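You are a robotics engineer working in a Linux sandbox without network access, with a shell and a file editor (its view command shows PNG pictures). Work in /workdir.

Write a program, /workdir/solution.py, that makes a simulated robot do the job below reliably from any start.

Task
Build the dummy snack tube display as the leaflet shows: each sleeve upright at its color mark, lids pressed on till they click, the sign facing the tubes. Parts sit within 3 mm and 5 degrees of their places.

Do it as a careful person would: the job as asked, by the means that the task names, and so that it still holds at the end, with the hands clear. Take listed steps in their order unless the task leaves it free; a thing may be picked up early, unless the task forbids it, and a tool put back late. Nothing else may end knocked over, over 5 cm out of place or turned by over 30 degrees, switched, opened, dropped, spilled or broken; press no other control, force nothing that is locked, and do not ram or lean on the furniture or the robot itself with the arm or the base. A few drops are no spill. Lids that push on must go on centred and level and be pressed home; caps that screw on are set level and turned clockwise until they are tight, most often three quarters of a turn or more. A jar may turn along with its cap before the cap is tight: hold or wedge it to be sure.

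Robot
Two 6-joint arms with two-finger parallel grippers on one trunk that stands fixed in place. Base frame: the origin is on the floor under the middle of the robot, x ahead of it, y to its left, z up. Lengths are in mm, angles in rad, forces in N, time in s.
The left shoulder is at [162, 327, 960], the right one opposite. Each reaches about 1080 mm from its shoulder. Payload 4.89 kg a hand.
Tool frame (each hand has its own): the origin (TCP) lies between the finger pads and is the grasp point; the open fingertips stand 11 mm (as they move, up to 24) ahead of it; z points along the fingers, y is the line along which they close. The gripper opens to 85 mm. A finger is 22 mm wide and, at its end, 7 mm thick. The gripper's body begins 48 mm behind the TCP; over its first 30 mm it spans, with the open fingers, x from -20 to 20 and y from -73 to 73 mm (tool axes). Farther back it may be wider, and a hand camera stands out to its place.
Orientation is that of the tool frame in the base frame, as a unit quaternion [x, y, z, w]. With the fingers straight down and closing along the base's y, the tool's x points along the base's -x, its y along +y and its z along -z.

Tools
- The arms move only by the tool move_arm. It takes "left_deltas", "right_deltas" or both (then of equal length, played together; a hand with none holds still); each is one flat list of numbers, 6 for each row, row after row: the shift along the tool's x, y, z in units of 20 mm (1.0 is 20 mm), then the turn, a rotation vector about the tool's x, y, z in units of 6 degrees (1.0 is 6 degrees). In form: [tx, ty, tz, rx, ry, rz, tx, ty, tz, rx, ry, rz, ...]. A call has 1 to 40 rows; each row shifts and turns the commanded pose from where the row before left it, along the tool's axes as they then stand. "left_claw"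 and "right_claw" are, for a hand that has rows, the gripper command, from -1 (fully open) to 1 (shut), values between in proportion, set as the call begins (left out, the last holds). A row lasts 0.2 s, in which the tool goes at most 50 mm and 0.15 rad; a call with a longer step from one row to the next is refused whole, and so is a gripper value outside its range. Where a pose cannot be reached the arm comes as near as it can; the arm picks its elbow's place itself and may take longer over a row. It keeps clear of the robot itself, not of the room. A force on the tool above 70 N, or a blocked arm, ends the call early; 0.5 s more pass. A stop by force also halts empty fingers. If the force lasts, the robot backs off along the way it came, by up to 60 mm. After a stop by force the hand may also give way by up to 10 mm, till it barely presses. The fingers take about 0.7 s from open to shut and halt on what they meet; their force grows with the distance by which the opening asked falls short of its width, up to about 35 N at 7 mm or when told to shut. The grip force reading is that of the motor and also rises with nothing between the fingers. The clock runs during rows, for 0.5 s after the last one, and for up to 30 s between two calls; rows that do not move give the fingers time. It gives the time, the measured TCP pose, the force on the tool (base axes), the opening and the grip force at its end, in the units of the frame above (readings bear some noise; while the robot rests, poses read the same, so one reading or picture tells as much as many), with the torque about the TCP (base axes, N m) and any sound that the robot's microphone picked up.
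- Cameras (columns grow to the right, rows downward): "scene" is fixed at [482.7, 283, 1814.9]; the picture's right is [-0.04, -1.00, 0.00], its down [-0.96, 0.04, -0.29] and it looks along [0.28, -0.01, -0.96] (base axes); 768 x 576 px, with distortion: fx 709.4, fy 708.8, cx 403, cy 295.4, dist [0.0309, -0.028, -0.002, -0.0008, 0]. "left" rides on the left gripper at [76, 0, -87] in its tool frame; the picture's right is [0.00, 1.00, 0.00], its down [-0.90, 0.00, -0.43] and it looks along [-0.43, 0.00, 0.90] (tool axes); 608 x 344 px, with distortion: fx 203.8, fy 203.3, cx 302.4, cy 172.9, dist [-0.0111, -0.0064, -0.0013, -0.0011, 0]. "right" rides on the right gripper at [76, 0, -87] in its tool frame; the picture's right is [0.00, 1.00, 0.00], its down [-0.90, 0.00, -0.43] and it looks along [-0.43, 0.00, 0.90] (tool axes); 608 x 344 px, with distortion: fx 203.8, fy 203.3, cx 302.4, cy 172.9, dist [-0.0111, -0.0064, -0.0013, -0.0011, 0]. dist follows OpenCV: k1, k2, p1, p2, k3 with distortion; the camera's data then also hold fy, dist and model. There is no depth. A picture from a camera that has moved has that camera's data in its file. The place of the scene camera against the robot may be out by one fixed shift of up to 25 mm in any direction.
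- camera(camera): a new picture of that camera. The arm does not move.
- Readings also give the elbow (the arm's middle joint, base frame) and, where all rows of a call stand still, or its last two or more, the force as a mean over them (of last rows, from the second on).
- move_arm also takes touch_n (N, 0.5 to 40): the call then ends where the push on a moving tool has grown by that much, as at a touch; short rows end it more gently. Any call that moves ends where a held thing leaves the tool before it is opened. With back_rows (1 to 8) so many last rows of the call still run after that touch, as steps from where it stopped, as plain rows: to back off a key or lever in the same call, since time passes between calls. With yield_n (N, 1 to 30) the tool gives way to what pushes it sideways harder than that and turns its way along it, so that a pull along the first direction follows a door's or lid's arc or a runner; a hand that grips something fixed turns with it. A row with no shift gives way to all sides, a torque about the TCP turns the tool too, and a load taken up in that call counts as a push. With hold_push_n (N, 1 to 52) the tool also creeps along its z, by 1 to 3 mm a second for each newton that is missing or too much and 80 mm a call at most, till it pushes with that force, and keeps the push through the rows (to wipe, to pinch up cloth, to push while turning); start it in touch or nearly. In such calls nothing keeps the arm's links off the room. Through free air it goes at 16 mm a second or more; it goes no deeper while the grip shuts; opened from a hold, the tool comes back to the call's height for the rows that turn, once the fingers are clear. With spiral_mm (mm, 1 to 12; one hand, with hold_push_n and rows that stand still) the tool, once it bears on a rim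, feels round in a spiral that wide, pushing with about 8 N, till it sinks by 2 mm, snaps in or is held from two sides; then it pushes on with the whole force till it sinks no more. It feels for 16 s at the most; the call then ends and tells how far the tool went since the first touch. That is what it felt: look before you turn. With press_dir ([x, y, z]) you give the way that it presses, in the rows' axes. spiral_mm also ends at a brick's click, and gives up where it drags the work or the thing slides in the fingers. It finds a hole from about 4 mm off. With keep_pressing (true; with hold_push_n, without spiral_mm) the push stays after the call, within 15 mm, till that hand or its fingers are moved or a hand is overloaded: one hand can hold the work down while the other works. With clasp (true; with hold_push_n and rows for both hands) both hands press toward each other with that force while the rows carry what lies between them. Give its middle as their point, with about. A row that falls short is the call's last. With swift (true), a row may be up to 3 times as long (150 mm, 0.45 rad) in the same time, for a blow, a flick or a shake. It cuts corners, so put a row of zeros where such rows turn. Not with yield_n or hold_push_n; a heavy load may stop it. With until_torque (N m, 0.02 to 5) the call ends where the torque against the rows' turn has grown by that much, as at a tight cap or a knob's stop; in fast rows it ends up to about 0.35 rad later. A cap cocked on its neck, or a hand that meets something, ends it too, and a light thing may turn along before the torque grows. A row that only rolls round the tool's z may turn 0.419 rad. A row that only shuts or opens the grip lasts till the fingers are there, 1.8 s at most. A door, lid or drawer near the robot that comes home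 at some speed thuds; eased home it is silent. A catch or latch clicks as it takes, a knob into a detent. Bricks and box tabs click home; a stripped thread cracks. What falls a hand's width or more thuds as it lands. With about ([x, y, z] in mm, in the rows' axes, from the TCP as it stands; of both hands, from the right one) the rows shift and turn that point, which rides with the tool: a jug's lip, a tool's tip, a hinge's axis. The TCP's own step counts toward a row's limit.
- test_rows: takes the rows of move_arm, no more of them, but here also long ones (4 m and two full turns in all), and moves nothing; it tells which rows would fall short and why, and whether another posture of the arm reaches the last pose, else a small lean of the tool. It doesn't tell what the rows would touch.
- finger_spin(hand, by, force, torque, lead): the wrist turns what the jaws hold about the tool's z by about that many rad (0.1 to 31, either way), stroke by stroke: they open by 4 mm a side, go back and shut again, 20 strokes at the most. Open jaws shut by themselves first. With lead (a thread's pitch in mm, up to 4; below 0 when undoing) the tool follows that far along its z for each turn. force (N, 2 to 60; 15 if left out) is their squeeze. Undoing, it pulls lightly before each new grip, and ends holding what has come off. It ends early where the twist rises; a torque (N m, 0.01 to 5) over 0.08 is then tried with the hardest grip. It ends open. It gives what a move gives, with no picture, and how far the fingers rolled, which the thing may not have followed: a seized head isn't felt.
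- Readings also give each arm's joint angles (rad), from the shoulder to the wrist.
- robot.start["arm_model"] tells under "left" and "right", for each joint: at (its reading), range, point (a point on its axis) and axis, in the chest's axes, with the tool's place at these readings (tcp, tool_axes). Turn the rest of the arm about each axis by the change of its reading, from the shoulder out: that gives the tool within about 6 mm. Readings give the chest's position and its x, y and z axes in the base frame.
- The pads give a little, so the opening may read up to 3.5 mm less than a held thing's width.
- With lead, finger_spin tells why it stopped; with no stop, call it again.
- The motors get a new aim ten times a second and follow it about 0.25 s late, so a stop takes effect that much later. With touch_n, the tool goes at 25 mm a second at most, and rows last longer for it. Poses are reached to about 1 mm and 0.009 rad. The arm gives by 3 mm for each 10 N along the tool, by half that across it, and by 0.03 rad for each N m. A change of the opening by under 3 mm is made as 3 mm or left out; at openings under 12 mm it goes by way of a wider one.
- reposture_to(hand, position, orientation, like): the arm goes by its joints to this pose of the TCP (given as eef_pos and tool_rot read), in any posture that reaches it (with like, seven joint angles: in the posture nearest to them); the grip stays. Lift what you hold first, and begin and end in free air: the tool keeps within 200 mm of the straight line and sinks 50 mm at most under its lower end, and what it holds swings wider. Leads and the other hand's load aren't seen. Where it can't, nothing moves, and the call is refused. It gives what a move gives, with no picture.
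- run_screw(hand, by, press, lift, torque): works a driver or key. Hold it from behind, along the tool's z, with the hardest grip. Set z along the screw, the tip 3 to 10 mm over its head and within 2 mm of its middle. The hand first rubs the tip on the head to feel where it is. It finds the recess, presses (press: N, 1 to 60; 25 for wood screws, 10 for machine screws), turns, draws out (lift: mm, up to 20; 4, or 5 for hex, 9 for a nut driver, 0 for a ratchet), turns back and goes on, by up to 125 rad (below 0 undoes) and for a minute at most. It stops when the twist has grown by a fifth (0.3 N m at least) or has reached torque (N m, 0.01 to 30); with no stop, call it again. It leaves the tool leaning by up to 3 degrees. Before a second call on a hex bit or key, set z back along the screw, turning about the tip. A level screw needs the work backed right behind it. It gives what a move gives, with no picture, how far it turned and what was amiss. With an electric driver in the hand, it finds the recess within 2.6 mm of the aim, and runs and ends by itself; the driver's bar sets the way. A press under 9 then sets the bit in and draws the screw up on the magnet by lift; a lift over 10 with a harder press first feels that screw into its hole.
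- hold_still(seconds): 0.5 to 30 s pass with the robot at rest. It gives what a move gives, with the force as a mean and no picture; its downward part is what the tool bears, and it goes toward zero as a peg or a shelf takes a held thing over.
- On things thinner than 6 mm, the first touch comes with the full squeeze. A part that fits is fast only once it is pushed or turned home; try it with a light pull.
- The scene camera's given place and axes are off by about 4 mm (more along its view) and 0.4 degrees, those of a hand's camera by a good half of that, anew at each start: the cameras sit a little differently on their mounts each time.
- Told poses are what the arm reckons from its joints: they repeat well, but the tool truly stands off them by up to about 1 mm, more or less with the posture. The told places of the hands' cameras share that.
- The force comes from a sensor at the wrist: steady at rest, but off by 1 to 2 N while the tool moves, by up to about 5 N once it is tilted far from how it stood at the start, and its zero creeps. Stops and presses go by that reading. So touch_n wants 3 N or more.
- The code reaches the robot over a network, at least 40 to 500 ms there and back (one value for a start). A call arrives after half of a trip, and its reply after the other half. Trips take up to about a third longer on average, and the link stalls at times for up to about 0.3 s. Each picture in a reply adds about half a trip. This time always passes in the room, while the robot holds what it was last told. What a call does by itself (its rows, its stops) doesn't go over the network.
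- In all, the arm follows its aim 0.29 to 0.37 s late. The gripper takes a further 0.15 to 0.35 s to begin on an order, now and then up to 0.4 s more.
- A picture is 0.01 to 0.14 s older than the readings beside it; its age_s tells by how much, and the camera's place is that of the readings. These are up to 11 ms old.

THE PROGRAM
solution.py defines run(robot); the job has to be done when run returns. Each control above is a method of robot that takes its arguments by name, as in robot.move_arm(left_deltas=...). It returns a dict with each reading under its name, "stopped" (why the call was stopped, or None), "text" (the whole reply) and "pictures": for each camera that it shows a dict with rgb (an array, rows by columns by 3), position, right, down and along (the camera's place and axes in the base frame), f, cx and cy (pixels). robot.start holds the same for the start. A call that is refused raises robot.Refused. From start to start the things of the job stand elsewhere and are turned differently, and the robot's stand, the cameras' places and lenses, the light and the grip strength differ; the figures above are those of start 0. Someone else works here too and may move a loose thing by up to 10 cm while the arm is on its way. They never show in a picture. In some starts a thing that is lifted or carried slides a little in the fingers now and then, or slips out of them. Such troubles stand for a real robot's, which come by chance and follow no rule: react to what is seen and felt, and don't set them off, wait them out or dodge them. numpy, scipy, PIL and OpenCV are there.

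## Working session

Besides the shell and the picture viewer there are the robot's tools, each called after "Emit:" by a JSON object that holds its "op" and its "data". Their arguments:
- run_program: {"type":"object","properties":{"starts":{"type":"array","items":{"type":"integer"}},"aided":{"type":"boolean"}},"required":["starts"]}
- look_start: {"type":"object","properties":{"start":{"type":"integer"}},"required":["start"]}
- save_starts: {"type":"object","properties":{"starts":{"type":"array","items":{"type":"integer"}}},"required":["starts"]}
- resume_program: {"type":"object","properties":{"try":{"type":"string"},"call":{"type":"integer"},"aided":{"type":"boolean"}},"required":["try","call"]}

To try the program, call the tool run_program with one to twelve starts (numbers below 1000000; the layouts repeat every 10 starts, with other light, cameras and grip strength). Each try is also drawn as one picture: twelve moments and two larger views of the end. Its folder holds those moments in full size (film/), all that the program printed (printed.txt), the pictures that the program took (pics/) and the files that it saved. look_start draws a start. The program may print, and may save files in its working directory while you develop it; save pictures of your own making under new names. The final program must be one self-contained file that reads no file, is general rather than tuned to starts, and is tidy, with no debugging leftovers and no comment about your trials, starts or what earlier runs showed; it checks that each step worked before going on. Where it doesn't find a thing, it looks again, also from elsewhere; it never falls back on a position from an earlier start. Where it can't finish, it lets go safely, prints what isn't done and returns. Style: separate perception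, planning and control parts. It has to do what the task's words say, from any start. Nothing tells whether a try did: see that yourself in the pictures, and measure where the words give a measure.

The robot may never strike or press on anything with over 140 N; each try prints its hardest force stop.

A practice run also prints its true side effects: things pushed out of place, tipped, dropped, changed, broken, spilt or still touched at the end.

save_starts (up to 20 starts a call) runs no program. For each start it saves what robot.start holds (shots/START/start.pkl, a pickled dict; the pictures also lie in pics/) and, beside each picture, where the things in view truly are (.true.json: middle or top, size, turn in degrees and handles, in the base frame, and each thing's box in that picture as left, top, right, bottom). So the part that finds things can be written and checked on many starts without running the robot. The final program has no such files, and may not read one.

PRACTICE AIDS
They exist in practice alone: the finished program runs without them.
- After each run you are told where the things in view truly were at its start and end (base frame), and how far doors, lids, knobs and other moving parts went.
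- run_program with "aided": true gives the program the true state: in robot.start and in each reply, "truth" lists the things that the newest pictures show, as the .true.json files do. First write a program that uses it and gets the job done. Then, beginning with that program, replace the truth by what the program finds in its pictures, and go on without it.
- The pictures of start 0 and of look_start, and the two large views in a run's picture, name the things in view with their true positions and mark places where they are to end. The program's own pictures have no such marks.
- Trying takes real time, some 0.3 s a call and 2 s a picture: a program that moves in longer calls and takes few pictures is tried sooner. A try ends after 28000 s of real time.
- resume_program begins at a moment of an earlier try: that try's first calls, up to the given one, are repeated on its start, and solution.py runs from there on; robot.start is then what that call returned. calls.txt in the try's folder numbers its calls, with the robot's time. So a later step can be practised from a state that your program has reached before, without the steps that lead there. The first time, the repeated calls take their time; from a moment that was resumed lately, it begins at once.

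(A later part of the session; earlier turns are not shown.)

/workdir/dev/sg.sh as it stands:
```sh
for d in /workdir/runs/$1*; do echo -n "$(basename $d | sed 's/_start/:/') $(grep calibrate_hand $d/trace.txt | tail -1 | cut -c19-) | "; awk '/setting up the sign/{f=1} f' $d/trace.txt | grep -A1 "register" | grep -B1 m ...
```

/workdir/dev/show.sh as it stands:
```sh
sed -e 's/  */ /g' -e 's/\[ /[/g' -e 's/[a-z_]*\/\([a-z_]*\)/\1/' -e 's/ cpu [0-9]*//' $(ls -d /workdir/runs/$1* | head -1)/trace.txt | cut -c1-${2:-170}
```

```bash
cd /workdir/dev; sh show.sh 044_start73 190 | awk '/setting up the sign/{f=1} f'; sh sg.sh 044
```

```text
--- step 27 call 333: setting up the sign
 . 794.4 look_at l n20 p[732.9 -84.8 1014.2] e[-1.3 -0.1 -1. ] r[6 -3 -3] F[-0.4 1. -0.4] T[-11 0 -8] w0.0/36.6 
 # 126 left look_at
 . 797.3 look_at l n9 p[784.3 -49.1 1015.3] e[-0. 0.4 0.1] r[-3 0 3] F[1. -0.9 0.5] T[15 20 -7] w0.0/36.4 
 # 127 left look_at
 measure_sign True [796.6 -122.1 835.7] yaw -145.9 tilt 1.9 err[0.6 0.9 0.7] tilt 2
 . 801.7 grip_sign l n14 open=40 p[714. -182.7 964.6] e[-0.6 0. 0.5] r[-1 2 -2] F[0.5 2.6 -0.9] T[-21 7 -15] w40.0/0.0 
 # 128 left grip_sign
 measure_sign True [796.4 -122. 836. ] yaw -145.9 tilt 1.8 err[0.4 1. 1. ] tilt 2
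 . 805.5 grip_sign l n4 touch=6 p[736.3 -166.1 916.5] e[0.2 -0.2 -0.3] r[0 1 -7] F[-0.5 2.5 -0.6] T[-21 -6 -19] w40.0/0.0 
 # 129 left grip_sign
 . 806.9 grip_sign l n2 p[735.8 -166. 916.6] e[-0.3 -0.1 -0.1] r[0 2 -3] F[-1.3 2.2 -0.6] T[-18 -15 -21] w40.0/0.2 
 . 808.9 grip_sign l n3 open=0 p[735.8 -166. 916.5] e[-0.3 -0.1 -0.2] r[1 4 0] F[-0.8 2.7 -0.6] T[-21 -8 -18] w2.9/40.3 
 # 130 left grip_sign
 . 810.9 carry l n4 p[736.4 -165.9 941.5] e[0.5 0. 0.4] r[-1 2 -5] F[-0.4 2.4 -1.4] T[-23 0 -19] w2.9/39.9 
 . 819.7 carry l n40 p[895.6 363. 947.3] e[-0.2 0.1 0.3] r[6 -3 -1] F[-0.8 3.3 0.2] T[-40 -9 -9] w2.9/39.7 
 # 131 left line_up_sign
 true sign in slot [4.2 0. 33. ] tilt 2
 measure_stand True [850.6 447. 740.3] -90.66 err[-0.4 1. 0.8] tilt 0
 . 821.7 line_up_sign l n4 p[895.6 361.9 939.2] e[0.4 0.2 0.5] r[3 -3 1] F[0.1 2.2 0.8] T[-34 0 1] w2.9/39.6 
 # 132 left line_up_sign
 true sign in slot [5.2 0. 24. ] tilt 2
 measure_stand True [850.7 447.1 740.4] -90.72 err[-0.3 1.1 0.9] tilt 0
 . 824.5 insert_sign l n10 touch=3 p[895. 362.3 930.7] e[-0.1 0.5 1.7] r[0 0 1] F[0.3 4. -0.2] T[-16 0 1] w2.9/39.5 TOUCH 
 # 133 left insert_sign
 true sign in slot [4.2 -1. 16. ] tilt 2
 . 826.5 insert_sign l n5 touch=5 p[894.8 359.2 931. ] e[-0.3 5.3 2.2] r[10 -5 0] F[-0.3 3.6 -0.1] T[-15 -3 0] w2.9/39.5 TOUCH 
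 . 829.5 insert_sign l n11 touch=5 p[895.7 376.8 928.7] e[0.7 0.3 -0.6] r[5 0 0] F[-0.1 4.1 -0.9] T[10 -17 -5] w2.9/39.8 
 . 830.6 insert_sign l n2 p[895.7 377.2 929.4] e[0.7 -0.7 0.1] r[2 1 -3] F[-0.2 4.1 -0.1] T[-11 -12 -8] w2.9/40.0 
 . 832.5 insert_sign l n7 touch=5 p[895.7 376.3 924.8] e[0.7 -1.6 8.5] r[6 2 -2] F[-0.3 3.3 1.4] T[-9 -17 -9] w2.9/39.4 TOUCH 
 # 134 left insert_sign
 true sign in slot [-2.8 -0.1 4. ] tilt 2
!! setting up the sign: the sign doesn't go down the slot
--- step 28 call 356: getting clear
--- step 29 call 356: setting up the sign
 . 834.2 carry l n3 p[894.9 377.6 944.2] e[-0.6 1.3 -0.4] r[0 5 0] F[0.3 3. -0.8] T[-31 3 1] w2.9/39.7 
 . 835.6 carry l n3 p[895.4 363.6 946.7] e[-0.3 0.8 0. ] r[0 1 0] F[0.3 3.2 0.6] T[-44 5 1] w2.9/40.2 
 # 135 left line_up_sign
 true sign in slot [3.2 -1. 33. ] tilt 3
 measure_stand True [850.4 447. 740.4] -90.79 err[-0.6 1. 0.9] tilt 0
 . 837.6 line_up_sign l n4 p[896. 363.1 938.3] e[0.6 0.1 -0.4] r[-1 1 1] F[0.1 2.8 -0.1] T[-34 1 1] w2.9/39.2 
 # 136 left line_up_sign
 true sign in slot [3.2 0. 24. ] tilt 3
 measure_stand True [850.6 446.9 740.4] -90.57 err[-0.4 0.9 0.9] tilt 0
 . 840.7 insert_sign l n10 touch=3 p[896.1 362.8 928.9] e[0.1 -0.1 0.5] r[-1 1 1] F[-0.1 2.6 0.4] T[-35 0 -1] w2.9/39.3 
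 # 137 left insert_sign
 true sign in slot [3.2 0. 15. ] tilt 3
 . 842.9 insert_sign l n5 touch=5 p[896.3 358.6 928.6] e[0.3 4.7 -0.2] r[14 0 2] F[-1.1 4.2 0.1] T[-21 6 -4] w2.9/39.3 TOUCH 
 . 845.9 insert_sign l n11 touch=5 p[896.1 375.9 926.4] e[-0.4 0. -0.5] r[10 2 1] F[0.2 4.2 0.1] T[6 10 1] w2.9/39.9 
 . 847.2 insert_sign l n3 p[895.5 377.4 927.1] e[-1. -0.6 0.2] r[1 -2 3] F[-0.3 2.9 -0.3] T[-22 -9 -4] w2.9/39.4 
 . 849.0 insert_sign l n7 touch=5 p[896.4 376.7 923.8] e[-0.1 -1.3 9.9] r[13 2 1] F[-1.2 1.2 1.2] T[1 -17 -10] w2.9/39.5 TOUCH 
 # 138 left insert_sign
 true sign in slot [-2.8 -0.1 3. ] tilt 2
!! setting up the sign: the sign doesn't go down the slot
--- step 30 call 368: getting clear
--- step 31 call 368: setting up the sign
 . 850.8 carry l n3 p[895.3 377.6 943.5] e[-0.8 1.1 -0.2] r[-3 -4 2] F[0.4 2.7 -0.1] T[-32 6 1] w2.9/40.2 
 . 852.2 carry l n3 p[895.5 363.3 947.1] e[-0.3 0.6 0.4] r[-3 -3 1] F[-0.6 3.5 0.4] T[-46 -5 -7] w2.9/39.7 
 # 139 left line_up_sign
 true sign in slot [2.2 -0. 33. ] tilt 3
 measure_stand True [850.6 446.8 740.3] -90.70 err[-0.4 0.8 0.8] tilt 0
 . 854.2 line_up_sign l n4 p[894.6 363.1 938.2] e[-0.5 0.4 -0.4] r[-1 -2 0] F[-0.2 2.5 0.3] T[-31 -3 -3] w2.9/39.4 
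 # 140 left line_up_sign
 true sign in slot [3.2 -1. 24. ] tilt 3
 measure_stand True [850.7 447.2 740.4] -90.65 err[-0.3 1.2 0.9] tilt 0
 . 855.9 line_up_sign l n3 p[894.7 363.2 938.1] e[-0.5 0.1 -0.5] r[-1 -2 0] F[0. 2.2 0.3] T[-28 -1 0] w2.9/39.9 
 # 141 left line_up_sign
 true sign in slot [3.2 -1. 24. ] tilt 3
 measure_stand True [850.7 447.2 740.4] -90.65 err[-0.3 1.2 0.9] tilt 0
 . 857.5 line_up_sign l n3 p[895.9 362.6 938.9] e[0.6 -0.5 0.2] r[0 -2 0] F[-0.2 2.9 0.9] T[-40 -3 -3] w2.9/39.8 
 . 860.3 insert_sign l n10 touch=3 p[895.6 362.6 929.3] e[0.3 -0.5 0.6] r[0 -2 0] F[0.1 3.4 1. ] T[-48 0 1] w2.9/39.9 
 # 142 left insert_sign
 true sign in slot [3.2 -1. 15. ] tilt 3
 . 862.4 insert_sign l n5 touch=5 p[895.6 357.6 928.8] e[0.4 4.5 0.1] r[14 -1 -2] F[-0.5 4. 0.6] T[10 -9 -6] w2.9/39.6 TOUCH 
 . 865.4 insert_sign l n11 touch=5 p[896. 375.4 926.3] e[0.2 0.4 -0.8] r[8 3 -2] F[-1.3 4.9 -0.3] T[3 -13 -9] w2.9/39.5 
 . 866.7 insert_sign l n3 p[896.2 378. 926.7] e[0.4 0.2 -0.4] r[-2 1 -2] F[-0.5 2.7 0.7] T[-39 -3 -4] w2.9/39.5 
 . 868.5 insert_sign l n7 touch=5 p[896.1 376.6 923.1] e[0.3 -1.2 9. ] r[10 1 -1] F[0.1 2. 0.3] T[-21 1 -2] w2.9/39.9 TOUCH 
 # 143 left insert_sign
 true sign in slot [-2.8 -0.1 3. ] tilt 2
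!! setting up the sign: the sign doesn't go down the slot
--- step 32 call 383: getting clear
--- step 33 call 383: setting up the sign
 . 870.4 carry l n3 p[895.9 377.6 943.8] e[0. 1.3 -0.4] r[-3 6 -2] F[0.1 2.4 -0.5] T[-25 0 1] w2.9/39.8 
 . 871.7 carry l n3 p[895.3 364. 947. ] e[-0.6 1. 0.3] r[-4 -4 -1] F[-0.1 3.2 0.3] T[-41 0 -3] w2.9/39.8 
 # 144 left line_up_sign
 true sign in slot [2.2 -0. 33. ] tilt 3
 measure_stand True [850.5 447.2 740.4] -90.63 err[-0.5 1.2 0.9] tilt 0
 . 873.7 line_up_sign l n4 p[895.6 364.2 938.9] e[0.7 0.4 0.2] r[-2 4 2] F[0. 2.9 0.7] T[-41 -2 0] w2.9/39.0 
 # 145 left line_up_sign
 true sign in slot [2.2 -1. 25. ] tilt 3
 measure_stand True [850.5 447. 740.4] -90.60 err[-0.5 1. 0.9] tilt 0
 . 875.4 line_up_sign l n3 p[896.4 362.7 938. ] e[0.1 -0.4 -0.7] r[-1 3 1] F[0.1 3. 0.4] T[-39 1 0] w2.9/39.4 
 # 146 left line_up_sign
 true sign in slot [3.2 0. 25. ] tilt 3
 measure_stand True [850.4 447.1 740.4] -90.67 err[-0.6 1.1 0.9] tilt 0
 . 878.5 insert_sign l n10 touch=3 p[895.9 362.3 928.6] e[-0.2 -0.8 0.6] r[-1 3 1] F[0.1 3.1 -0.3] T[-34 -2 -1] w2.9/39.3 
 # 147 left insert_sign
 true sign in slot [4.2 0. 15. ] tilt 3
 . 880.8 insert_sign l n5 touch=5 p[895.4 355.6 928.7] e[-0.4 3.4 0. ] r[19 1 2] F[-1. 4.7 1.3] T[-17 4 -4] w2.9/39.5 TOUCH 
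 . 883.8 insert_sign l n11 touch=5 p[895.6 373.6 926.2] e[-0. -0. -0.8] r[13 2 1] F[-0.1 5.3 -0.1] T[18 -6 -1] w2.9/39.7 
 . 885.4 insert_sign l n4 p[895.7 376.8 927. ] e[0. -0.3 0. ] r[-3 1 0] F[-0.2 2.6 -0.1] T[-32 -6 -3] w2.9/39.5 
 . 887.2 insert_sign l n7 touch=5 p[895.7 375.4 922.6] e[0. -1.7 8.6] r[10 -1 0] F[-0.4 2. 1.1] T[-28 -2 -2] w2.9/39.7 TOUCH 
 # 148 left insert_sign
 true sign in slot [-2.8 -0.1 3. ] tilt 2
 . 889.3 steady_sign l n3 open=24 p[895.8 376.5 922.5] e[-0.2 0.9 -0.2] r[-3 4 1] F[-0.6 2.1 1.5] T[-30 -7 -7] w23.9/0.1 
 # 149 left steady_sign
 true sign in slot [-0.8 -1.1 0. ] tilt 0
 . 892.9 steady_sign l n13 p[911.4 376.7 922.7] e[0.2 0.7 0.3] r[-2 3 0] F[-0.6 2.2 0.2] T[-22 -9 -6] w23.9/0.1 
 # 150 left steady_sign
 true sign in slot [-0.9 3.9 0. ] tilt 3
 . 895.0 steady_sign l n5 p[914.5 376.5 922.6] e[0.3 -0.4 -0.1] r[-1 6 1] F[-1.2 3.4 0.9] T[-34 -2 -5] w23.9/0.5 
 # 151 left steady_sign
 true sign in slot [-0.9 3.9 0. ] tilt 3
 . 897.2 steady_sign l n6 p[911.2 376.6 922.1] e[0. 0.1 -0.5] r[-1 0 -1] F[-0.4 2.6 -0.4] T[-19 -4 -4] w23.9/0.1 
 # 152 left steady_sign
 true sign in slot [-0.9 3.9 0. ] tilt 3
 . 899.6 steady_sign l n7 p[896.1 376.9 922.6] e[-0.6 0.2 0.5] r[-1 2 0] F[0.1 3.1 0.6] T[-35 1 0] w23.9/0.1 
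 # 153 left steady_sign
 true sign in slot [-0.9 3.9 0. ] tilt 3
 . 902.2 steady_sign l n8 p[891.4 376.8 922.6] e[0.7 -0.3 0. ] r[-1 2 0] F[0.8 2.4 0.2] T[-22 9 4] w23.9/0.1 
 # 154 left steady_sign
 true sign in slot [-0.9 2.9 0. ] tilt 2
 . 906.9 steady_sign l n18 p[883.4 377.2 922.3] e[-0.3 0.3 -0.2] r[-1 1 0] F[-0.1 2.4 0.4] T[-23 -2 -2] w23.9/0.1 
 # 155 left steady_sign
 true sign in slot [-0.8 -2.1 0. ] tilt 1
 . 909.5 steady_sign l n8 p[885.5 376.7 922. ] e[-0.3 -0.6 -0.5] r[0 1 0] F[-0.2 2.5 0.8] T[-27 -4 -4] w23.9/0.1 
 # 156 left steady_sign
 true sign in slot [-0.8 -2.1 0. ] tilt 1
 . 911.7 steady_sign l n6 p[895.3 376.9 922.8] e[-0.4 0.4 0.8] r[0 1 0] F[-0.5 3.1 1.1] T[-37 -8 -3] w23.9/0.1 
 . 913.7 steady_sign l n6 p[895.6 353. 966.3] e[0. 0.6 0.5] r[0 1 0] F[0.4 2.8 0.4] T[-27 5 2] w23.9/0.1 
 . 917.8 look_at l n16 p[774.3 379.4 974.1] e[0. 0.6 0.3] r[-5 -3 1] F[-0.7 2. -1.4] T[-4 -15 -27] w23.9/0.0 
 # 157 left look_at
 true sign in slot [-0.8 -2.1 0. ] tilt 1
 register True [0.3 -0.5 0.5]
 . 923.2 look_at l n22 p[834. 486. 1021.3] e[0.1 0.3 0.4] r[-2 -5 -2] F[-0.4 0.5 -1. ] T[-9 -5 -4] w23.9/0.0 
 # 158 left look_at
 true sign in slot [-0.8 -2.1 0. ] tilt 1
 register True [-0.6 1.1 0.3]
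 measure_sign True [894.8 447.2 839.1] yaw -90.7 tilt 2.0 err[-0.2 1.2 3.1] tilt 1
 sign_lean -2.4 foot [-0.5 1.4 2.8]
 sign_lean -2.4 foot [-0.5 1.4 2.8]
--- step 34 call 419: setting up the sign
 . 927.4 straddle_sign l n14 open=40 p[895.1 344.3 964.6] e[-0.2 -0.3 -0.2] r[1 -2 0] F[0.5 2. 0.3] T[-18 3 2] w40.0/0.1 
 # 159 left straddle_sign
 true sign in slot [-0.8 -2.1 0. ] tilt 1
 . 930.8 straddle_sign l n4 touch=6 p[896.3 371.9 917. ] e[0.7 -0.2 -0.2] r[1 -1 1] F[-0.4 2.9 0.8] T[-32 -7 -4] w40.0/0.1 
 . 932.6 steady_sign l n3 open=24 p[896.2 371.9 917. ] e[0.6 -0.2 -0.2] r[1 -1 1] F[-0.4 2.5 1.2] T[-30 -6 -4] w23.9/0.1 
 # 160 left steady_sign
 true sign in slot [-0.8 -2.1 0. ] tilt 1
 . 936.2 steady_sign l n13 p[911.2 371.6 917. ] e[-0.6 0.4 -0.2] r[1 -1 1] F[-0.4 3.2 0.4] T[-34 -4 -4] w23.9/0.1 
 # 161 left steady_sign
 true sign in slot [-0.9 3.9 0. ] tilt 3
 . 938.4 steady_sign l n6 p[914.2 371.6 917.8] e[-0.6 -0.2 0.8] r[1 2 1] F[-2.2 3.4 0.6] T[-28 -9 -8] w23.9/0.9 
 # 162 left steady_sign
 true sign in slot [-0.9 3.9 0. ] tilt 3
 . 940.5 steady_sign l n5 p[912.4 371.9 917.4] e[0.6 0.5 0. ] r[2 -2 0] F[-0.8 2.3 1.2] T[-31 -11 -8] w23.9/0.0 
 # 163 left steady_sign
 true sign in slot [-0.9 3.9 0. ] tilt 3
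 . 942.9 steady_sign l n7 p[897.3 372.1 916.9] e[-0.3 0. -0.6] r[0 -1 1] F[0.4 3.2 1.4] T[-40 3 1] w23.9/0.0 
 # 164 left steady_sign
 true sign in slot [-0.9 3.9 0. ] tilt 3
 . 945.5 steady_sign l n8 p[891. 371.4 917.2] e[-0.6 -0.9 0.1] r[0 -1 1] F[-0.3 2.4 0.4] T[-22 -5 -2] w23.9/0.1 
 # 165 left steady_sign
 true sign in slot [-0.9 2.9 0. ] tilt 2
 . 949.5 steady_sign l n15 p[885.6 371.9 917.2] e[1. 0.5 0.1] r[0 -1 1] F[-0.5 2.7 0.6] T[-28 -7 -4] w23.9/0.1 
 # 166 left steady_sign
 true sign in slot [-0.8 -0.1 0. ] tilt 0
 . 951.4 steady_sign l n4 p[885.7 372. 917. ] e[-1. 0. 0.] r[0 -1 0] F[-0.5 2.5 0.3] T[-25 -7 -4] w23.9/0.0 
 # 167 left steady_sign
 true sign in slot [-0.8 -0.1 0. ] tilt 0
 . 953.6 steady_sign l n6 p[896.6 372. 917. ] e[0.1 0.1 0. ] r[0 -1 0] F[-0.6 2.4 0.6] T[-26 -7 -4] w23.9/0.0 
 . 955.6 steady_sign l n6 p[896.3 346.8 960.1] e[0.1 -0.1 -0.2] r[0 -1 0] F[-1. 2.6 -0.1] T[-21 -12 -9] w23.9/0.1 
 . 958.6 look_at l n11 p[788.9 320.6 940.7] e[0.2 -0.3 -0.3] r[-2 -4 0] F[-1. 2.9 0.2] T[-15 -4 -39] w23.9/0.0 
 # 168 left look_at
 true sign in slot [-0.8 1.9 0. ] tilt 2
 register True [0.4 -0.5 0.5]
 . 964.1 look_at l n22 p[826.4 472.7 1018.7] e[-0.3 0.7 -0.2] r[-3 -3 -3] F[-1.1 1.4 -1.7] T[-19 -19 -8] w23.9/0.1 
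 # 169 left look_at
 true sign in slot [-0.8 1.9 0. ] tilt 2
 register True [-0.8 0.9 0.5]
 measure_sign True [899.2 446.9 837.1] yaw -90.6 tilt 1.2 err[0.2 0.9 1.1] tilt 2
 sign_lean 2.3 foot [-0.4 0.9 0.8]
 sign_lean 2.3 foot [-0.4 0.9 0.8]
--- step 35 call 444: setting up the sign
 . 968.5 straddle_sign l n15 open=40 p[895.5 343.9 965.2] e[0.3 -0.7 0.4] r[0 -1 0] F[-0.3 3. -0.3] T[-26 -4 -3] w40.0/0.0 
 # 170 left straddle_sign
 true sign in slot [-0.8 1.9 0. ] tilt 2
 . 972.0 straddle_sign l n4 touch=6 p[895.5 372.1 917.3] e[-0. 0. 0.1] r[0 -2 0] F[-0.1 2.1 1. ] T[-25 -2 0] w40.0/0.1 
 . 973.8 steady_sign l n3 open=24 p[895.5 372.1 917.3] e[-0. 0. 0.1] r[0 -2 0] F[0. 2.2 0.8] T[-25 -1 1] w23.9/0.1 
 # 171 left steady_sign
 true sign in slot [-0.8 1.9 0. ] tilt 2
 . 977.4 steady_sign l n13 p[910.8 371.8 917.1] e[-0.1 -0.1 -0.1] r[0 -2 0] F[-1. 3.1 0.6] T[-34 -13 -10] w23.9/0.0 
 # 172 left steady_sign
 true sign in slot [-0.9 2.9 0. ] tilt 2
 . 979.4 steady_sign l n5 p[913.6 372.1 917.6] e[-0.2 0.1 0.4] r[-1 0 0] F[-1. 2.4 0.6] T[-26 -7 -6] w23.9/0.2 
 # 173 left steady_sign
 true sign in slot [-0.9 3.9 0. ] tilt 3
 . 981.5 steady_sign l n5 p[911. 372.6 917.1] e[0.2 0.5 -0.3] r[1 -2 0] F[-0.2 2.6 0.7] T[-30 -3 -3] w23.9/0.0 
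 # 174 left steady_sign
 true sign in slot [-0.9 3.9 0. ] tilt 3
 . 983.9 steady_sign l n7 p[896.7 372.2 916.6] e[0.1 -0.2 -0.5] r[-1 0 0] F[-0.3 3.5 0.4] T[-38 -6 -1] w23.9/0.1 
 # 175 left steady_sign
 true sign in slot [-0.9 3.9 0. ] tilt 3
 . 986.7 steady_sign l n9 p[890.3 371.5 916.9] e[-0.3 -0.9 0.4] r[3 -1 0] F[-0.5 3.1 0.5] T[-33 -8 -4] w23.9/0.0 
 # 176 left steady_sign
 true sign in slot [-0.8 1.9 0. ] tilt 2
 . 991.0 steady_sign l n16 p[884.4 372.7 916.9] e[0.8 0.8 0. ] r[0 -1 0] F[0.1 2.2 0.6] T[-24 0 -1] w23.9/0.1 
 # 177 left steady_sign
 true sign in slot [-0.8 -1.1 0. ] tilt 0
 . 993.0 steady_sign l n5 p[884.9 372. 917.1] e[-0.7 -0.5 0. ] r[0 -1 0] F[-0.3 2.6 0.2] T[-24 -6 -4] w23.9/0.2 
 # 178 left steady_sign
 true sign in slot [-0.8 -1.1 0. ] tilt 0
 . 995.2 steady_sign l n6 p[894.8 371.8 917.2] e[-0.8 0. 0.3] r[0 -1 0] F[0.2 2.5 0.5] T[-27 3 2] w23.9/0.1 
 . 997.2 steady_sign l n6 p[894.9 346.9 960.1] e[-0.3 0.1 -0.1] r[0 -1 0] F[-0.1 3.7 0.3] T[-41 -2 -3] w23.9/0.0 
 . 1001.6 look_at l n18 p[827.7 434.9 1017.2] e[-0.2 0.6 0.3] r[-6 0 3] F[-0.7 1.3 -1.4] T[-10 -13 -11] w23.9/0.0 
 # 179 left look_at
 true sign in slot [-0.8 -1.1 0. ] tilt 0
 register True [-1. 0.8 0.3]
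 . 1003.8 look_at l n5 p[827.3 459.5 1016.5] e[-0.6 0.1 -0.4] r[-1 -3 1] F[-0.3 1.3 -1.2] T[-15 -7 -10] w23.9/0.1 
 # 180 left look_at
 true sign in slot [-0.8 -1.1 0. ] tilt 0
 register True [-0.8 0.9 0.2]
 measure_sign True [895.5 447.2 836.6] yaw -90.7 tilt 0.6 err[-0.5 1.2 0.6] tilt 0
 sign_lean -1.0 foot [-0.5 -0.1 0.2]
 sign_lean -1.0 foot [-0.5 -0.1 0.2]
--- step 36 call 469: None
 . 1008.7 park l n18 open=85 p[374. 635.1 1100.2] e[0.3 0.4 0.1] r[-2 0 1] F[0.1 1.6 -0.7] w85.3/0.0 
!! The display is built.
044:70 True n3 z740.2 [2.  2.3 0.2] |  r[-0.4 2.4 2.1] same err[-0.2 0. 0.6] r[-1.6 1.8 2. ] same err[0.3 -0.3 0. ]
044:71 True n3 z740.0 [0.6 1.3 3.8] |  r[2.3 4.2 -1.2] S 4.9 err[-0.1 0.7 0.3] r[2. 3.7 -0.7] same err[-0.3 0.2 0.4]
044:72 True n3 z739.9 [2.7 1.8 2.1] |  r[-0.1 3.1 0.7] same err[-0.2 -1.3 0.8] r[-2. 2.3 0.5] same err[0.6 -1.5 0.6]
044:73 True n3 z740.4 [ 2.2 -0.2  1.3] | 
044:75 True n3 z740.2 [ 0.5  1.  -1.4] |  r[-0.2 0.8 0.4] same err[0.3 0.4 0. ] r[-0.7 -0.2 1.4] same err[0.4 0.4 0.5]
044:77 True n3 z740.7 [ 2.2  3.8 -0.8] |  r[-3.1 2.3 -1.4] same err[0.6 -0.6 0.5] r[-3.1 2.5 -1.3] same err[0.5 -0.2 1. ]
```

```bash
cd /workdir/dev; cat p0_head.py; cat p3_ctl.py
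```

```text
"""Builds the snack tube display: weights, cores, sleeves, lids, then the sign.

The file has five parts: the model of the things, perception, planning, control and the job.
Lengths are in mm, angles in rad, forces in N, places in the robot's base frame.
"""
import collections
import itertools
import math
from dataclasses import dataclass, field, replace
from functools import cached_property, partial

import cv2
import numpy as np
from scipy.sparse.csgraph import dijkstra
from scipy.spatial.distance import cdist
from scipy.spatial.transform import Rotation

# ======================================================================================
# The things
# ======================================================================================

UP = np.array([0.0, 0.0, 1.0])
NOMINAL_TABLE_Z = 740.0
COLORS = ("green", "pink", "blue")

# The stand's x runs along it and its y from the marks to the slot. The sign is printed on its -y face.
BOXES = {"stand": (270.0, 120.0, 23.0), "sign": (200.0, 3.0, 180.0), "rest": (120.0, 56.0, 21.0),
         "leaflet": (420.0, 4.0, 297.0)}
STAND_HALF, STAND_HEIGHT = (135.0, 60.0), 23.0
POCKET_X, POCKET_Y, POCKET_DEPTH = (-87.0, 0.0, 87.0), -14.0, 5.0
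MARK_HALF, MARK_Y = (26.0, 6.5), -53.5
SLOT_HALF, SLOT_Y, SLOT_DEPTH = (101.0, 1.9), 46.05, 17.0
SIGN_HALF, SIGN_HEIGHT, SIGN_STRIPE = 100.0, 180.0, 6.0
REST_HALF, REST_HEIGHT, REST_FLOOR = (60.0, 28.0), 21.0, 5.0
LEAFLET_LEAN = math.radians(30)

DISC_HEIGHT, KNOB_RADIUS, KNOB_TOP_RADIUS = 9.5, 11.0, 9.4
CORE_TOP_RADIUS, CORE_TAPER, CORE_BORE = 21.8, 2.5, 11.5
SLEEVE_BORE, SLEEVE_BAND = 24.3, 6.5


@dataclass(frozen=True)
class Shape:
    """A round part: its size, where and how hard it is gripped, and how it joins the display."""
    radius: float
    height: float
    grip_width: float
    tip_height: float       # of the fingertips over the part's foot
    squeeze: float          # how far the opening asked falls short of the width
    seat: float             # of its foot over the pocket's floor, once it is home
    entry: float            # the same, where it first meets what it goes on


SHAPES = {
    "weight": Shape(27.0, 29.0, 22.0, 12.0, 22.0, 0.0, POCKET_DEPTH),
    "core": Shape(24.0, 82.5, 48.0, 52.0, 20.0, DISC_HEIGHT, 29.0),
    "sleeve": Shape(27.0, 86.0, 54.0, 56.0, 4.0, DISC_HEIGHT, DISC_HEIGHT + 82.5),
    "lid": Shape(29.35, 14.5, 59.0, 2.0, 7.0, DISC_HEIGHT + 74.0, DISC_HEIGHT + 86.0),
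}
DISC = Shape(27.0, DISC_HEIGHT, 54.0, -3.0, 20.0, 0.0, 0.0)      # by which an overturned weight is gripped
FALLEN_TILTS = {"weight": (2.27, np.pi), "core": (np.pi / 2,), "sleeve": (np.pi / 2,), "lid": ()}


def wrap(angle):
    return (angle + np.pi) % (2 * np.pi) - np.pi


def unit(v):
    return v / np.maximum(np.linalg.norm(v, axis=-1, keepdims=True), 1e-9)


def heading(angle):
    return np.array([math.cos(angle), math.sin(angle), 0.0])


def turn_z(angle):
    c, s = math.cos(angle), math.sin(angle)
    return np.array([[c, -s, 0.0], [s, c, 0.0], [0.0, 0.0, 1.0]])


def turn(vector):
    return Rotation.from_rotvec(vector).as_matrix()


@dataclass(frozen=True, eq=False)
class Frame:
    """A place and its axes (the columns of R)."""
    p: np.ndarray
    R: np.ndarray = field(default_factory=lambda: np.eye(3))

    def __matmul__(self, other):
        axes = self.R @ other.R     # squared up, as rounding errors would grow from fit to fit
        return Frame(self.p + self.R @ other.p, 1.5 * axes - 0.5 * axes @ axes.T @ axes)

    def inverse(self):
        return Frame(-self.R.T @ self.p, self.R.T)

    def to_world(self, points):
        return np.asarray(points, float) @ self.R.T + self.p

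    def to_local(self, points):
        return (np.asarray(points, float) - self.p) @ self.R

    def shifted(self, by):
        return Frame(self.p + by, self.R)

    def turned(self, vector, about):
        """Turned by a rotation vector in the base's axes about a point."""
        spin = turn(vector)
        return Frame(about + spin @ (self.p - about), spin @ self.R)

    def carry(self, balls):
        """Balls (x, y, z, radius) given in this frame, in the base's."""
        return np.c_[self.to_world(balls[:, :3]), balls[:, 3]]

    @property
    def yaw(self):
        return math.atan2(self.R[1, 0], self.R[0, 0])

    @property
    def tilt(self):
        return math.acos(np.clip(self.R[2, 2], -1, 1))


ORIGIN = Frame(np.zeros(3))


def angle_between(a, b):
    return Rotation.from_matrix(a.R.T @ b.R).magnitude()


def standing(x, y, z, yaw=0.0):
    return Frame(np.array([x, y, z], float), turn_z(yaw))


def upside_down(height):
    """The frame of a thing of this height, turned over in its place, in its own."""
    return Frame(height * UP, np.diag([1.0, -1.0, -1.0]))


def axes_along(directions):
    """Axes with these z and a level x."""
    z = unit(directions)
    x = unit(np.cross(z, UP) + [1e-7, 0, 0])
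    return np.stack([x, np.cross(z, x), z], -1)


def grid(*axes):
    return np.stack(np.meshgrid(*axes, indexing="ij"), -1).reshape(-1, len(axes)).astype(float)


HAND_CAMERA = Frame(np.array([75.7, 0.0, -87.0]), turn([0, -0.4453, 0]) @ turn_z(np.pi / 2))    # in the tool frame


def fingertip_reach(opening):
    """How far the fingertips stand ahead of the TCP; they swing on a parallel linkage."""
    return math.sqrt(57.5 ** 2 - (opening / 2 - 5.7) ** 2) - 33.0


def hand_balls(opening):
    """The hand as balls (x, y, z, radius) in the tool frame."""
    half, tip = opening / 2, fingertip_reach(opening)
    balls = []
    for side in (-1, 1):
        for x in (-7.0, 0.0, 7.0):
            balls += [(x, side * (half + 3.7), tip - back, 4.0) for back in (4, 11, 18, 26)]
        balls += [(x, side * (half + 7.5), tip - 16, 4.5) for x in (-6.0, 6.0)]
        for x in (-6.0, 6.0):
            balls += [(x, side * (half + 8), tip - 27, 7.5), (x, side * (half + 10), tip - 40, 9.5),
                      (x, side * (half + 22), tip - 51, 9.5)]
        for share in (0.3, 0.65, 1.0):
            z = (tip - 51) * (1 - share) - 84 * share
            balls += [(x, side * ((half + 22) * (1 - share) + 52 * share), z, 12.0) for x in (-8.0, 8.0)]
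        balls += [(x, side * (half + 7), tip - 45, 7.5) for x in (-12.0, 12.0)]
        balls += [(x, side * (half / 2 + 10), (tip - 105) / 2, 9.0) for x in (-11.0, 11.0)]
        balls += [(x, side * 10, -62.0, 13.0) for x in (-8.0, 8.0)] + [(0.0, side * 22, -82.0, 22.0)]
    balls += [(0.0, 0.0, -105.0, 41.0), (0.0, 0.0, -140.0, 46.0)]
    balls += [(82.0, 0.0, -97.0, 22.0), (55.0, 0.0, -112.0, 12.0)]
    balls += [(-48.0, y, z, 22.0) for y in (-15.0, 15.0) for z in (-112.0, -132.0)]
    return np.array(balls)


@dataclass(eq=False)
class Thing:
    """Something on the table. Its frame's origin is the middle of its foot."""
    kind: str
    frame: Frame
    error: float = 30.0     # how well its place is known
    sure: bool = True       # false while it may have been moved or have fallen
    votes: np.ndarray = field(default_factory=lambda: np.zeros(len(COLORS)))

    @property
    def color(self):
        """A sleeve's colour, once enough of its side has been seen."""
        return COLORS[self.votes.argmax()] if self.votes.max() > 5 + 0.7 * self.votes.sum() else None

    @property
    def upright(self):
        return self.frame.tilt < 0.1

    @property
    def half(self):
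        """Half of its size along its own axes."""
        if self.kind in SHAPES:
            shape = SHAPES[self.kind]
            return np.array([shape.radius, shape.radius, shape.height / 2])
        return np.array(BOXES[self.kind]) / 2

    @property
    def centre(self):
        return self.frame.to_world(self.half[2] * UP)

    def surface(self):
        """Points that span its hull."""
        if self.kind in SHAPES:
            angles = np.arange(20) * np.pi / 10
            ring = np.stack([np.cos(angles), np.sin(angles), 0 * angles], 1)
            levels = [(self.half[0], 0.0), (self.half[0], 2 * self.half[2])]
            if self.kind == "weight":
                levels[1:] = [(self.half[0], DISC_HEIGHT), (KNOB_RADIUS, 2 * self.half[2])]
            return self.frame.to_world(np.vstack([radius * ring + z * UP for radius, z in levels]))
        shares = np.linspace(-1, 1, 7)
        return self.frame.to_world(grid(shares, (-1, 1), shares + 1) * self.half)

    def distance(self, points):
        """How far points lie outside of it."""
        local = self.frame.to_local(points)
        if self.kind not in SHAPES:
            gaps = [np.abs(local - self.half[2] * UP) - self.half]
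        else:
            across, pieces = np.hypot(local[..., 0], local[..., 1]), [(self.half[0], self.half[2])]
            if self.kind == "weight":
                pieces = [(self.half[0], DISC_HEIGHT / 2), (KNOB_RADIUS, self.half[2])]
            gaps = [np.stack([across - radius, np.abs(local[..., 2] - half) - half], -1) for radius, half in pieces]
        return np.minimum.reduce([np.linalg.norm(np.maximum(gap, 0), axis=-1) + np.minimum(gap.max(-1), 0)
                                  for gap in gaps])


def resting(kind, place, yaw=0.0, tilt=0.0):
    """The frame of a thing that rests with its middle over a place, its top tilted toward its +y."""
    thing = Thing(kind, Frame(np.zeros(3), turn_z(yaw) @ turn([-tilt, 0, 0])))
    return thing.frame.shifted(place - np.r_[thing.centre[:2], thing.surface()[:, 2].min()])


def leaning(kind, stand):
    """The frames in which a round part may rest on the table and lean on one of the stand's sides."""
    wall = grid([0], np.arange(-70, 70), np.linspace(0, STAND_HEIGHT, 12))
    for tilt in np.radians(np.arange(-165, 166, 10)):
        part = Thing(kind, resting(kind, np.zeros(3), 0.0, tilt))
        touch = wall[part.distance(wall) < 0.5, 1].min()
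        for quarter, (along, across) in enumerate([STAND_HALF, STAND_HALF[::-1]] * 2):
            side = stand.frame @ standing(0, 0, 0, quarter * np.pi / 2)
            yield from (side @ part.frame.shifted((x, across - touch, 0)) for x in np.arange(-along, along + 1, 5))


# ======================================================================================
# Control
# ======================================================================================

class Trouble(Exception):
    """A step did not go as planned."""


class Lost(Trouble):
    """The held part has left the fingers."""


class Hand:
    """Moves one hand and keeps its readings.

    Rows count from the commanded pose, which the robot doesn't tell; the aim keeps track of it.
    The camera's told place is steadier than the told tool pose, so each picture trims the latter.
    """

    def __init__(self, rig, name):
        self.rig, self.name = rig, name
        self.arm = Arm(name, rig.robot.start)
        self.trim, self.falls_short = ORIGIN, False
        self.aim = self.frame
        mount = self.frame.inverse() @ camera_frame(rig.robot.start["pictures"][name])
        usual = np.linalg.norm(mount.p - HAND_CAMERA.p) < 3 and angle_between(mount, HAND_CAMERA) < 0.01
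        self.mount = HAND_CAMERA if usual else mount

    def _reading(self, key):
        return self.rig.readings[f"{self.name}_{key}"]

    def _told_frame(self):
        return Frame(np.array(self._reading("eef_pos"), float), Rotation.from_quat(self._reading("tool_rot")).as_matrix())

    @property
    def frame(self):
        """The tool's measured frame."""
        told = self._told_frame()
        return Frame(self.trim.p + told.p, self.trim.R @ told.R)

    @property
    def yaw(self):
        return tool_pose(self.aim)[3]

    @property
    def down(self):
        """The way down in the tool's axes."""
        return [float(value) for value in -self.aim.R[2]]

    @property
    def opening(self):
        return float(self._reading("width"))

    @property
    def grip_force(self):
        return float(self._reading("gripper_force"))

    @property
    def body(self):
        return self.arm.body(self.frame, self.opening)

    def picture(self):
        picture = self.rig.picture(self.name)
        seen, told = camera_frame(picture) @ self.mount.inverse(), self._told_frame()
        self.trim = Frame(seen.p - told.p, seen.R @ told.R.T)
        if not self.falls_short:
            twist = Rotation.from_matrix(seen.R @ self.aim.R.T).as_rotvec()
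            play = np.linalg.norm(twist) < 0.02     # the joints' play evens out over several pictures
            self.aim = Frame(seen.p, turn((0.15 if play else 1.0) * twist) @ self.aim.R)
        return picture

    def _call(self, rows, **options):
        """Why the call was stopped, if it was."""
        options[f"{self.name}_deltas"] = [float(value) for value in np.ravel(rows)]
        try:
            self.rig.move(**options)
        except self.rig.robot.Refused as refusal:
            return f"a move was refused: {refusal}"
        self.falls_short = "out of reach" in self.rig.readings["text"]
        return self.rig.readings["stopped"]

    def follow(self, frames, rest=0, opening=None, **options):
        """Runs through tool frames, one a row, then rests for some rows.

        Tells whether the touch that was asked for ended it. Any other stop is trouble.
        """
        rows = []
        for frame in frames:
            step = self.aim.inverse() @ frame
            rows.append(np.r_[step.p / 20, Rotation.from_matrix(step.R).as_rotvec() / math.radians(6)])
            self.aim = frame
        rows += [np.zeros(6)] * rest
        if opening is not None:
            options[f"{self.name}_claw"] = float(np.clip(1 - opening / 42.5, -1, 1))
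        for first in range(0, len(rows), 40):
            stopped = self._call(rows[first:first + 40], **options)
            if stopped:
                self.aim = Frame(self.frame.p, (self.aim if angle_between(self.aim, self.frame) < 0.02 else self.frame).R)
                if "as much as was asked" in stopped:
                    return True
                raise (Lost if "left the tool" in stopped else Trouble)(stopped)
        return False

    def line(self, *goals, step=20.0, **options):
        """Goes straight to one tool frame after the other."""
        frames = []
        for start, goal in zip((self.aim, *goals), goals):
            spin = Rotation.from_matrix(start.R.T @ goal.R).as_rotvec()
            count = max(1, math.ceil(max(np.linalg.norm(goal.p - start.p), 200 * np.linalg.norm(spin)) / step))
            frames += [Frame(start.p + share * (goal.p - start.p), start.R @ turn(share * spin))
                       for share in np.arange(1, count + 1) / count]
        return self.follow(frames, **options)

    def shift(self, by, **options):
        return self.line(self.aim.shifted(by), **options)

    def grip(self, opening):
        """Sets the fingers' opening and waits for them."""
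        self.follow([], rest=3, opening=opening)
        return self.opening

    def holds(self, width):
        return max(width - 7, width / 3) < self.opening < width + 3 and self.grip_force > 0.6

    def take_hold(self, grasp):
        self.grip(grasp.width - grasp.squeeze)
        return self.holds(grasp.width)

    def back_off(self, distance=60.0):
        self.line(backed(self.aim, distance), step=15.0, rest=2)

    def press_down(self, force):
        """Presses straight down and eases off again, giving way sideways so that nothing is dragged."""
        for push in (force, 1.5):
            self.follow([], rest=6, hold_push_n=push, yield_n=1.5, press_dir=self.down)
        self.aim = self.frame

    def wipe(self, shift, force):
        """Goes along while it presses down."""
        self.shift(shift, step=3.0, rest=2, hold_push_n=force, press_dir=self.down)
        self.aim = Frame(self.frame.p, self.aim.R)


class Rig:
    """The robot: its newest readings, what it has heard and its two hands."""

    def __init__(self, robot):
        self.robot, self.readings = robot, robot.start
        self.hands = [Hand(self, name) for name in ("left", "right")]
        self.snaps = 0

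    def move(self, **options):
        self.readings = self.robot.move_arm(**options)
        self.snaps += any("heard" in line and ("snap" in line or "click" in line)
                          for line in self.readings["text"].splitlines())

    def picture(self, camera):
        return self.robot.camera(camera=camera)["pictures"][camera]
```

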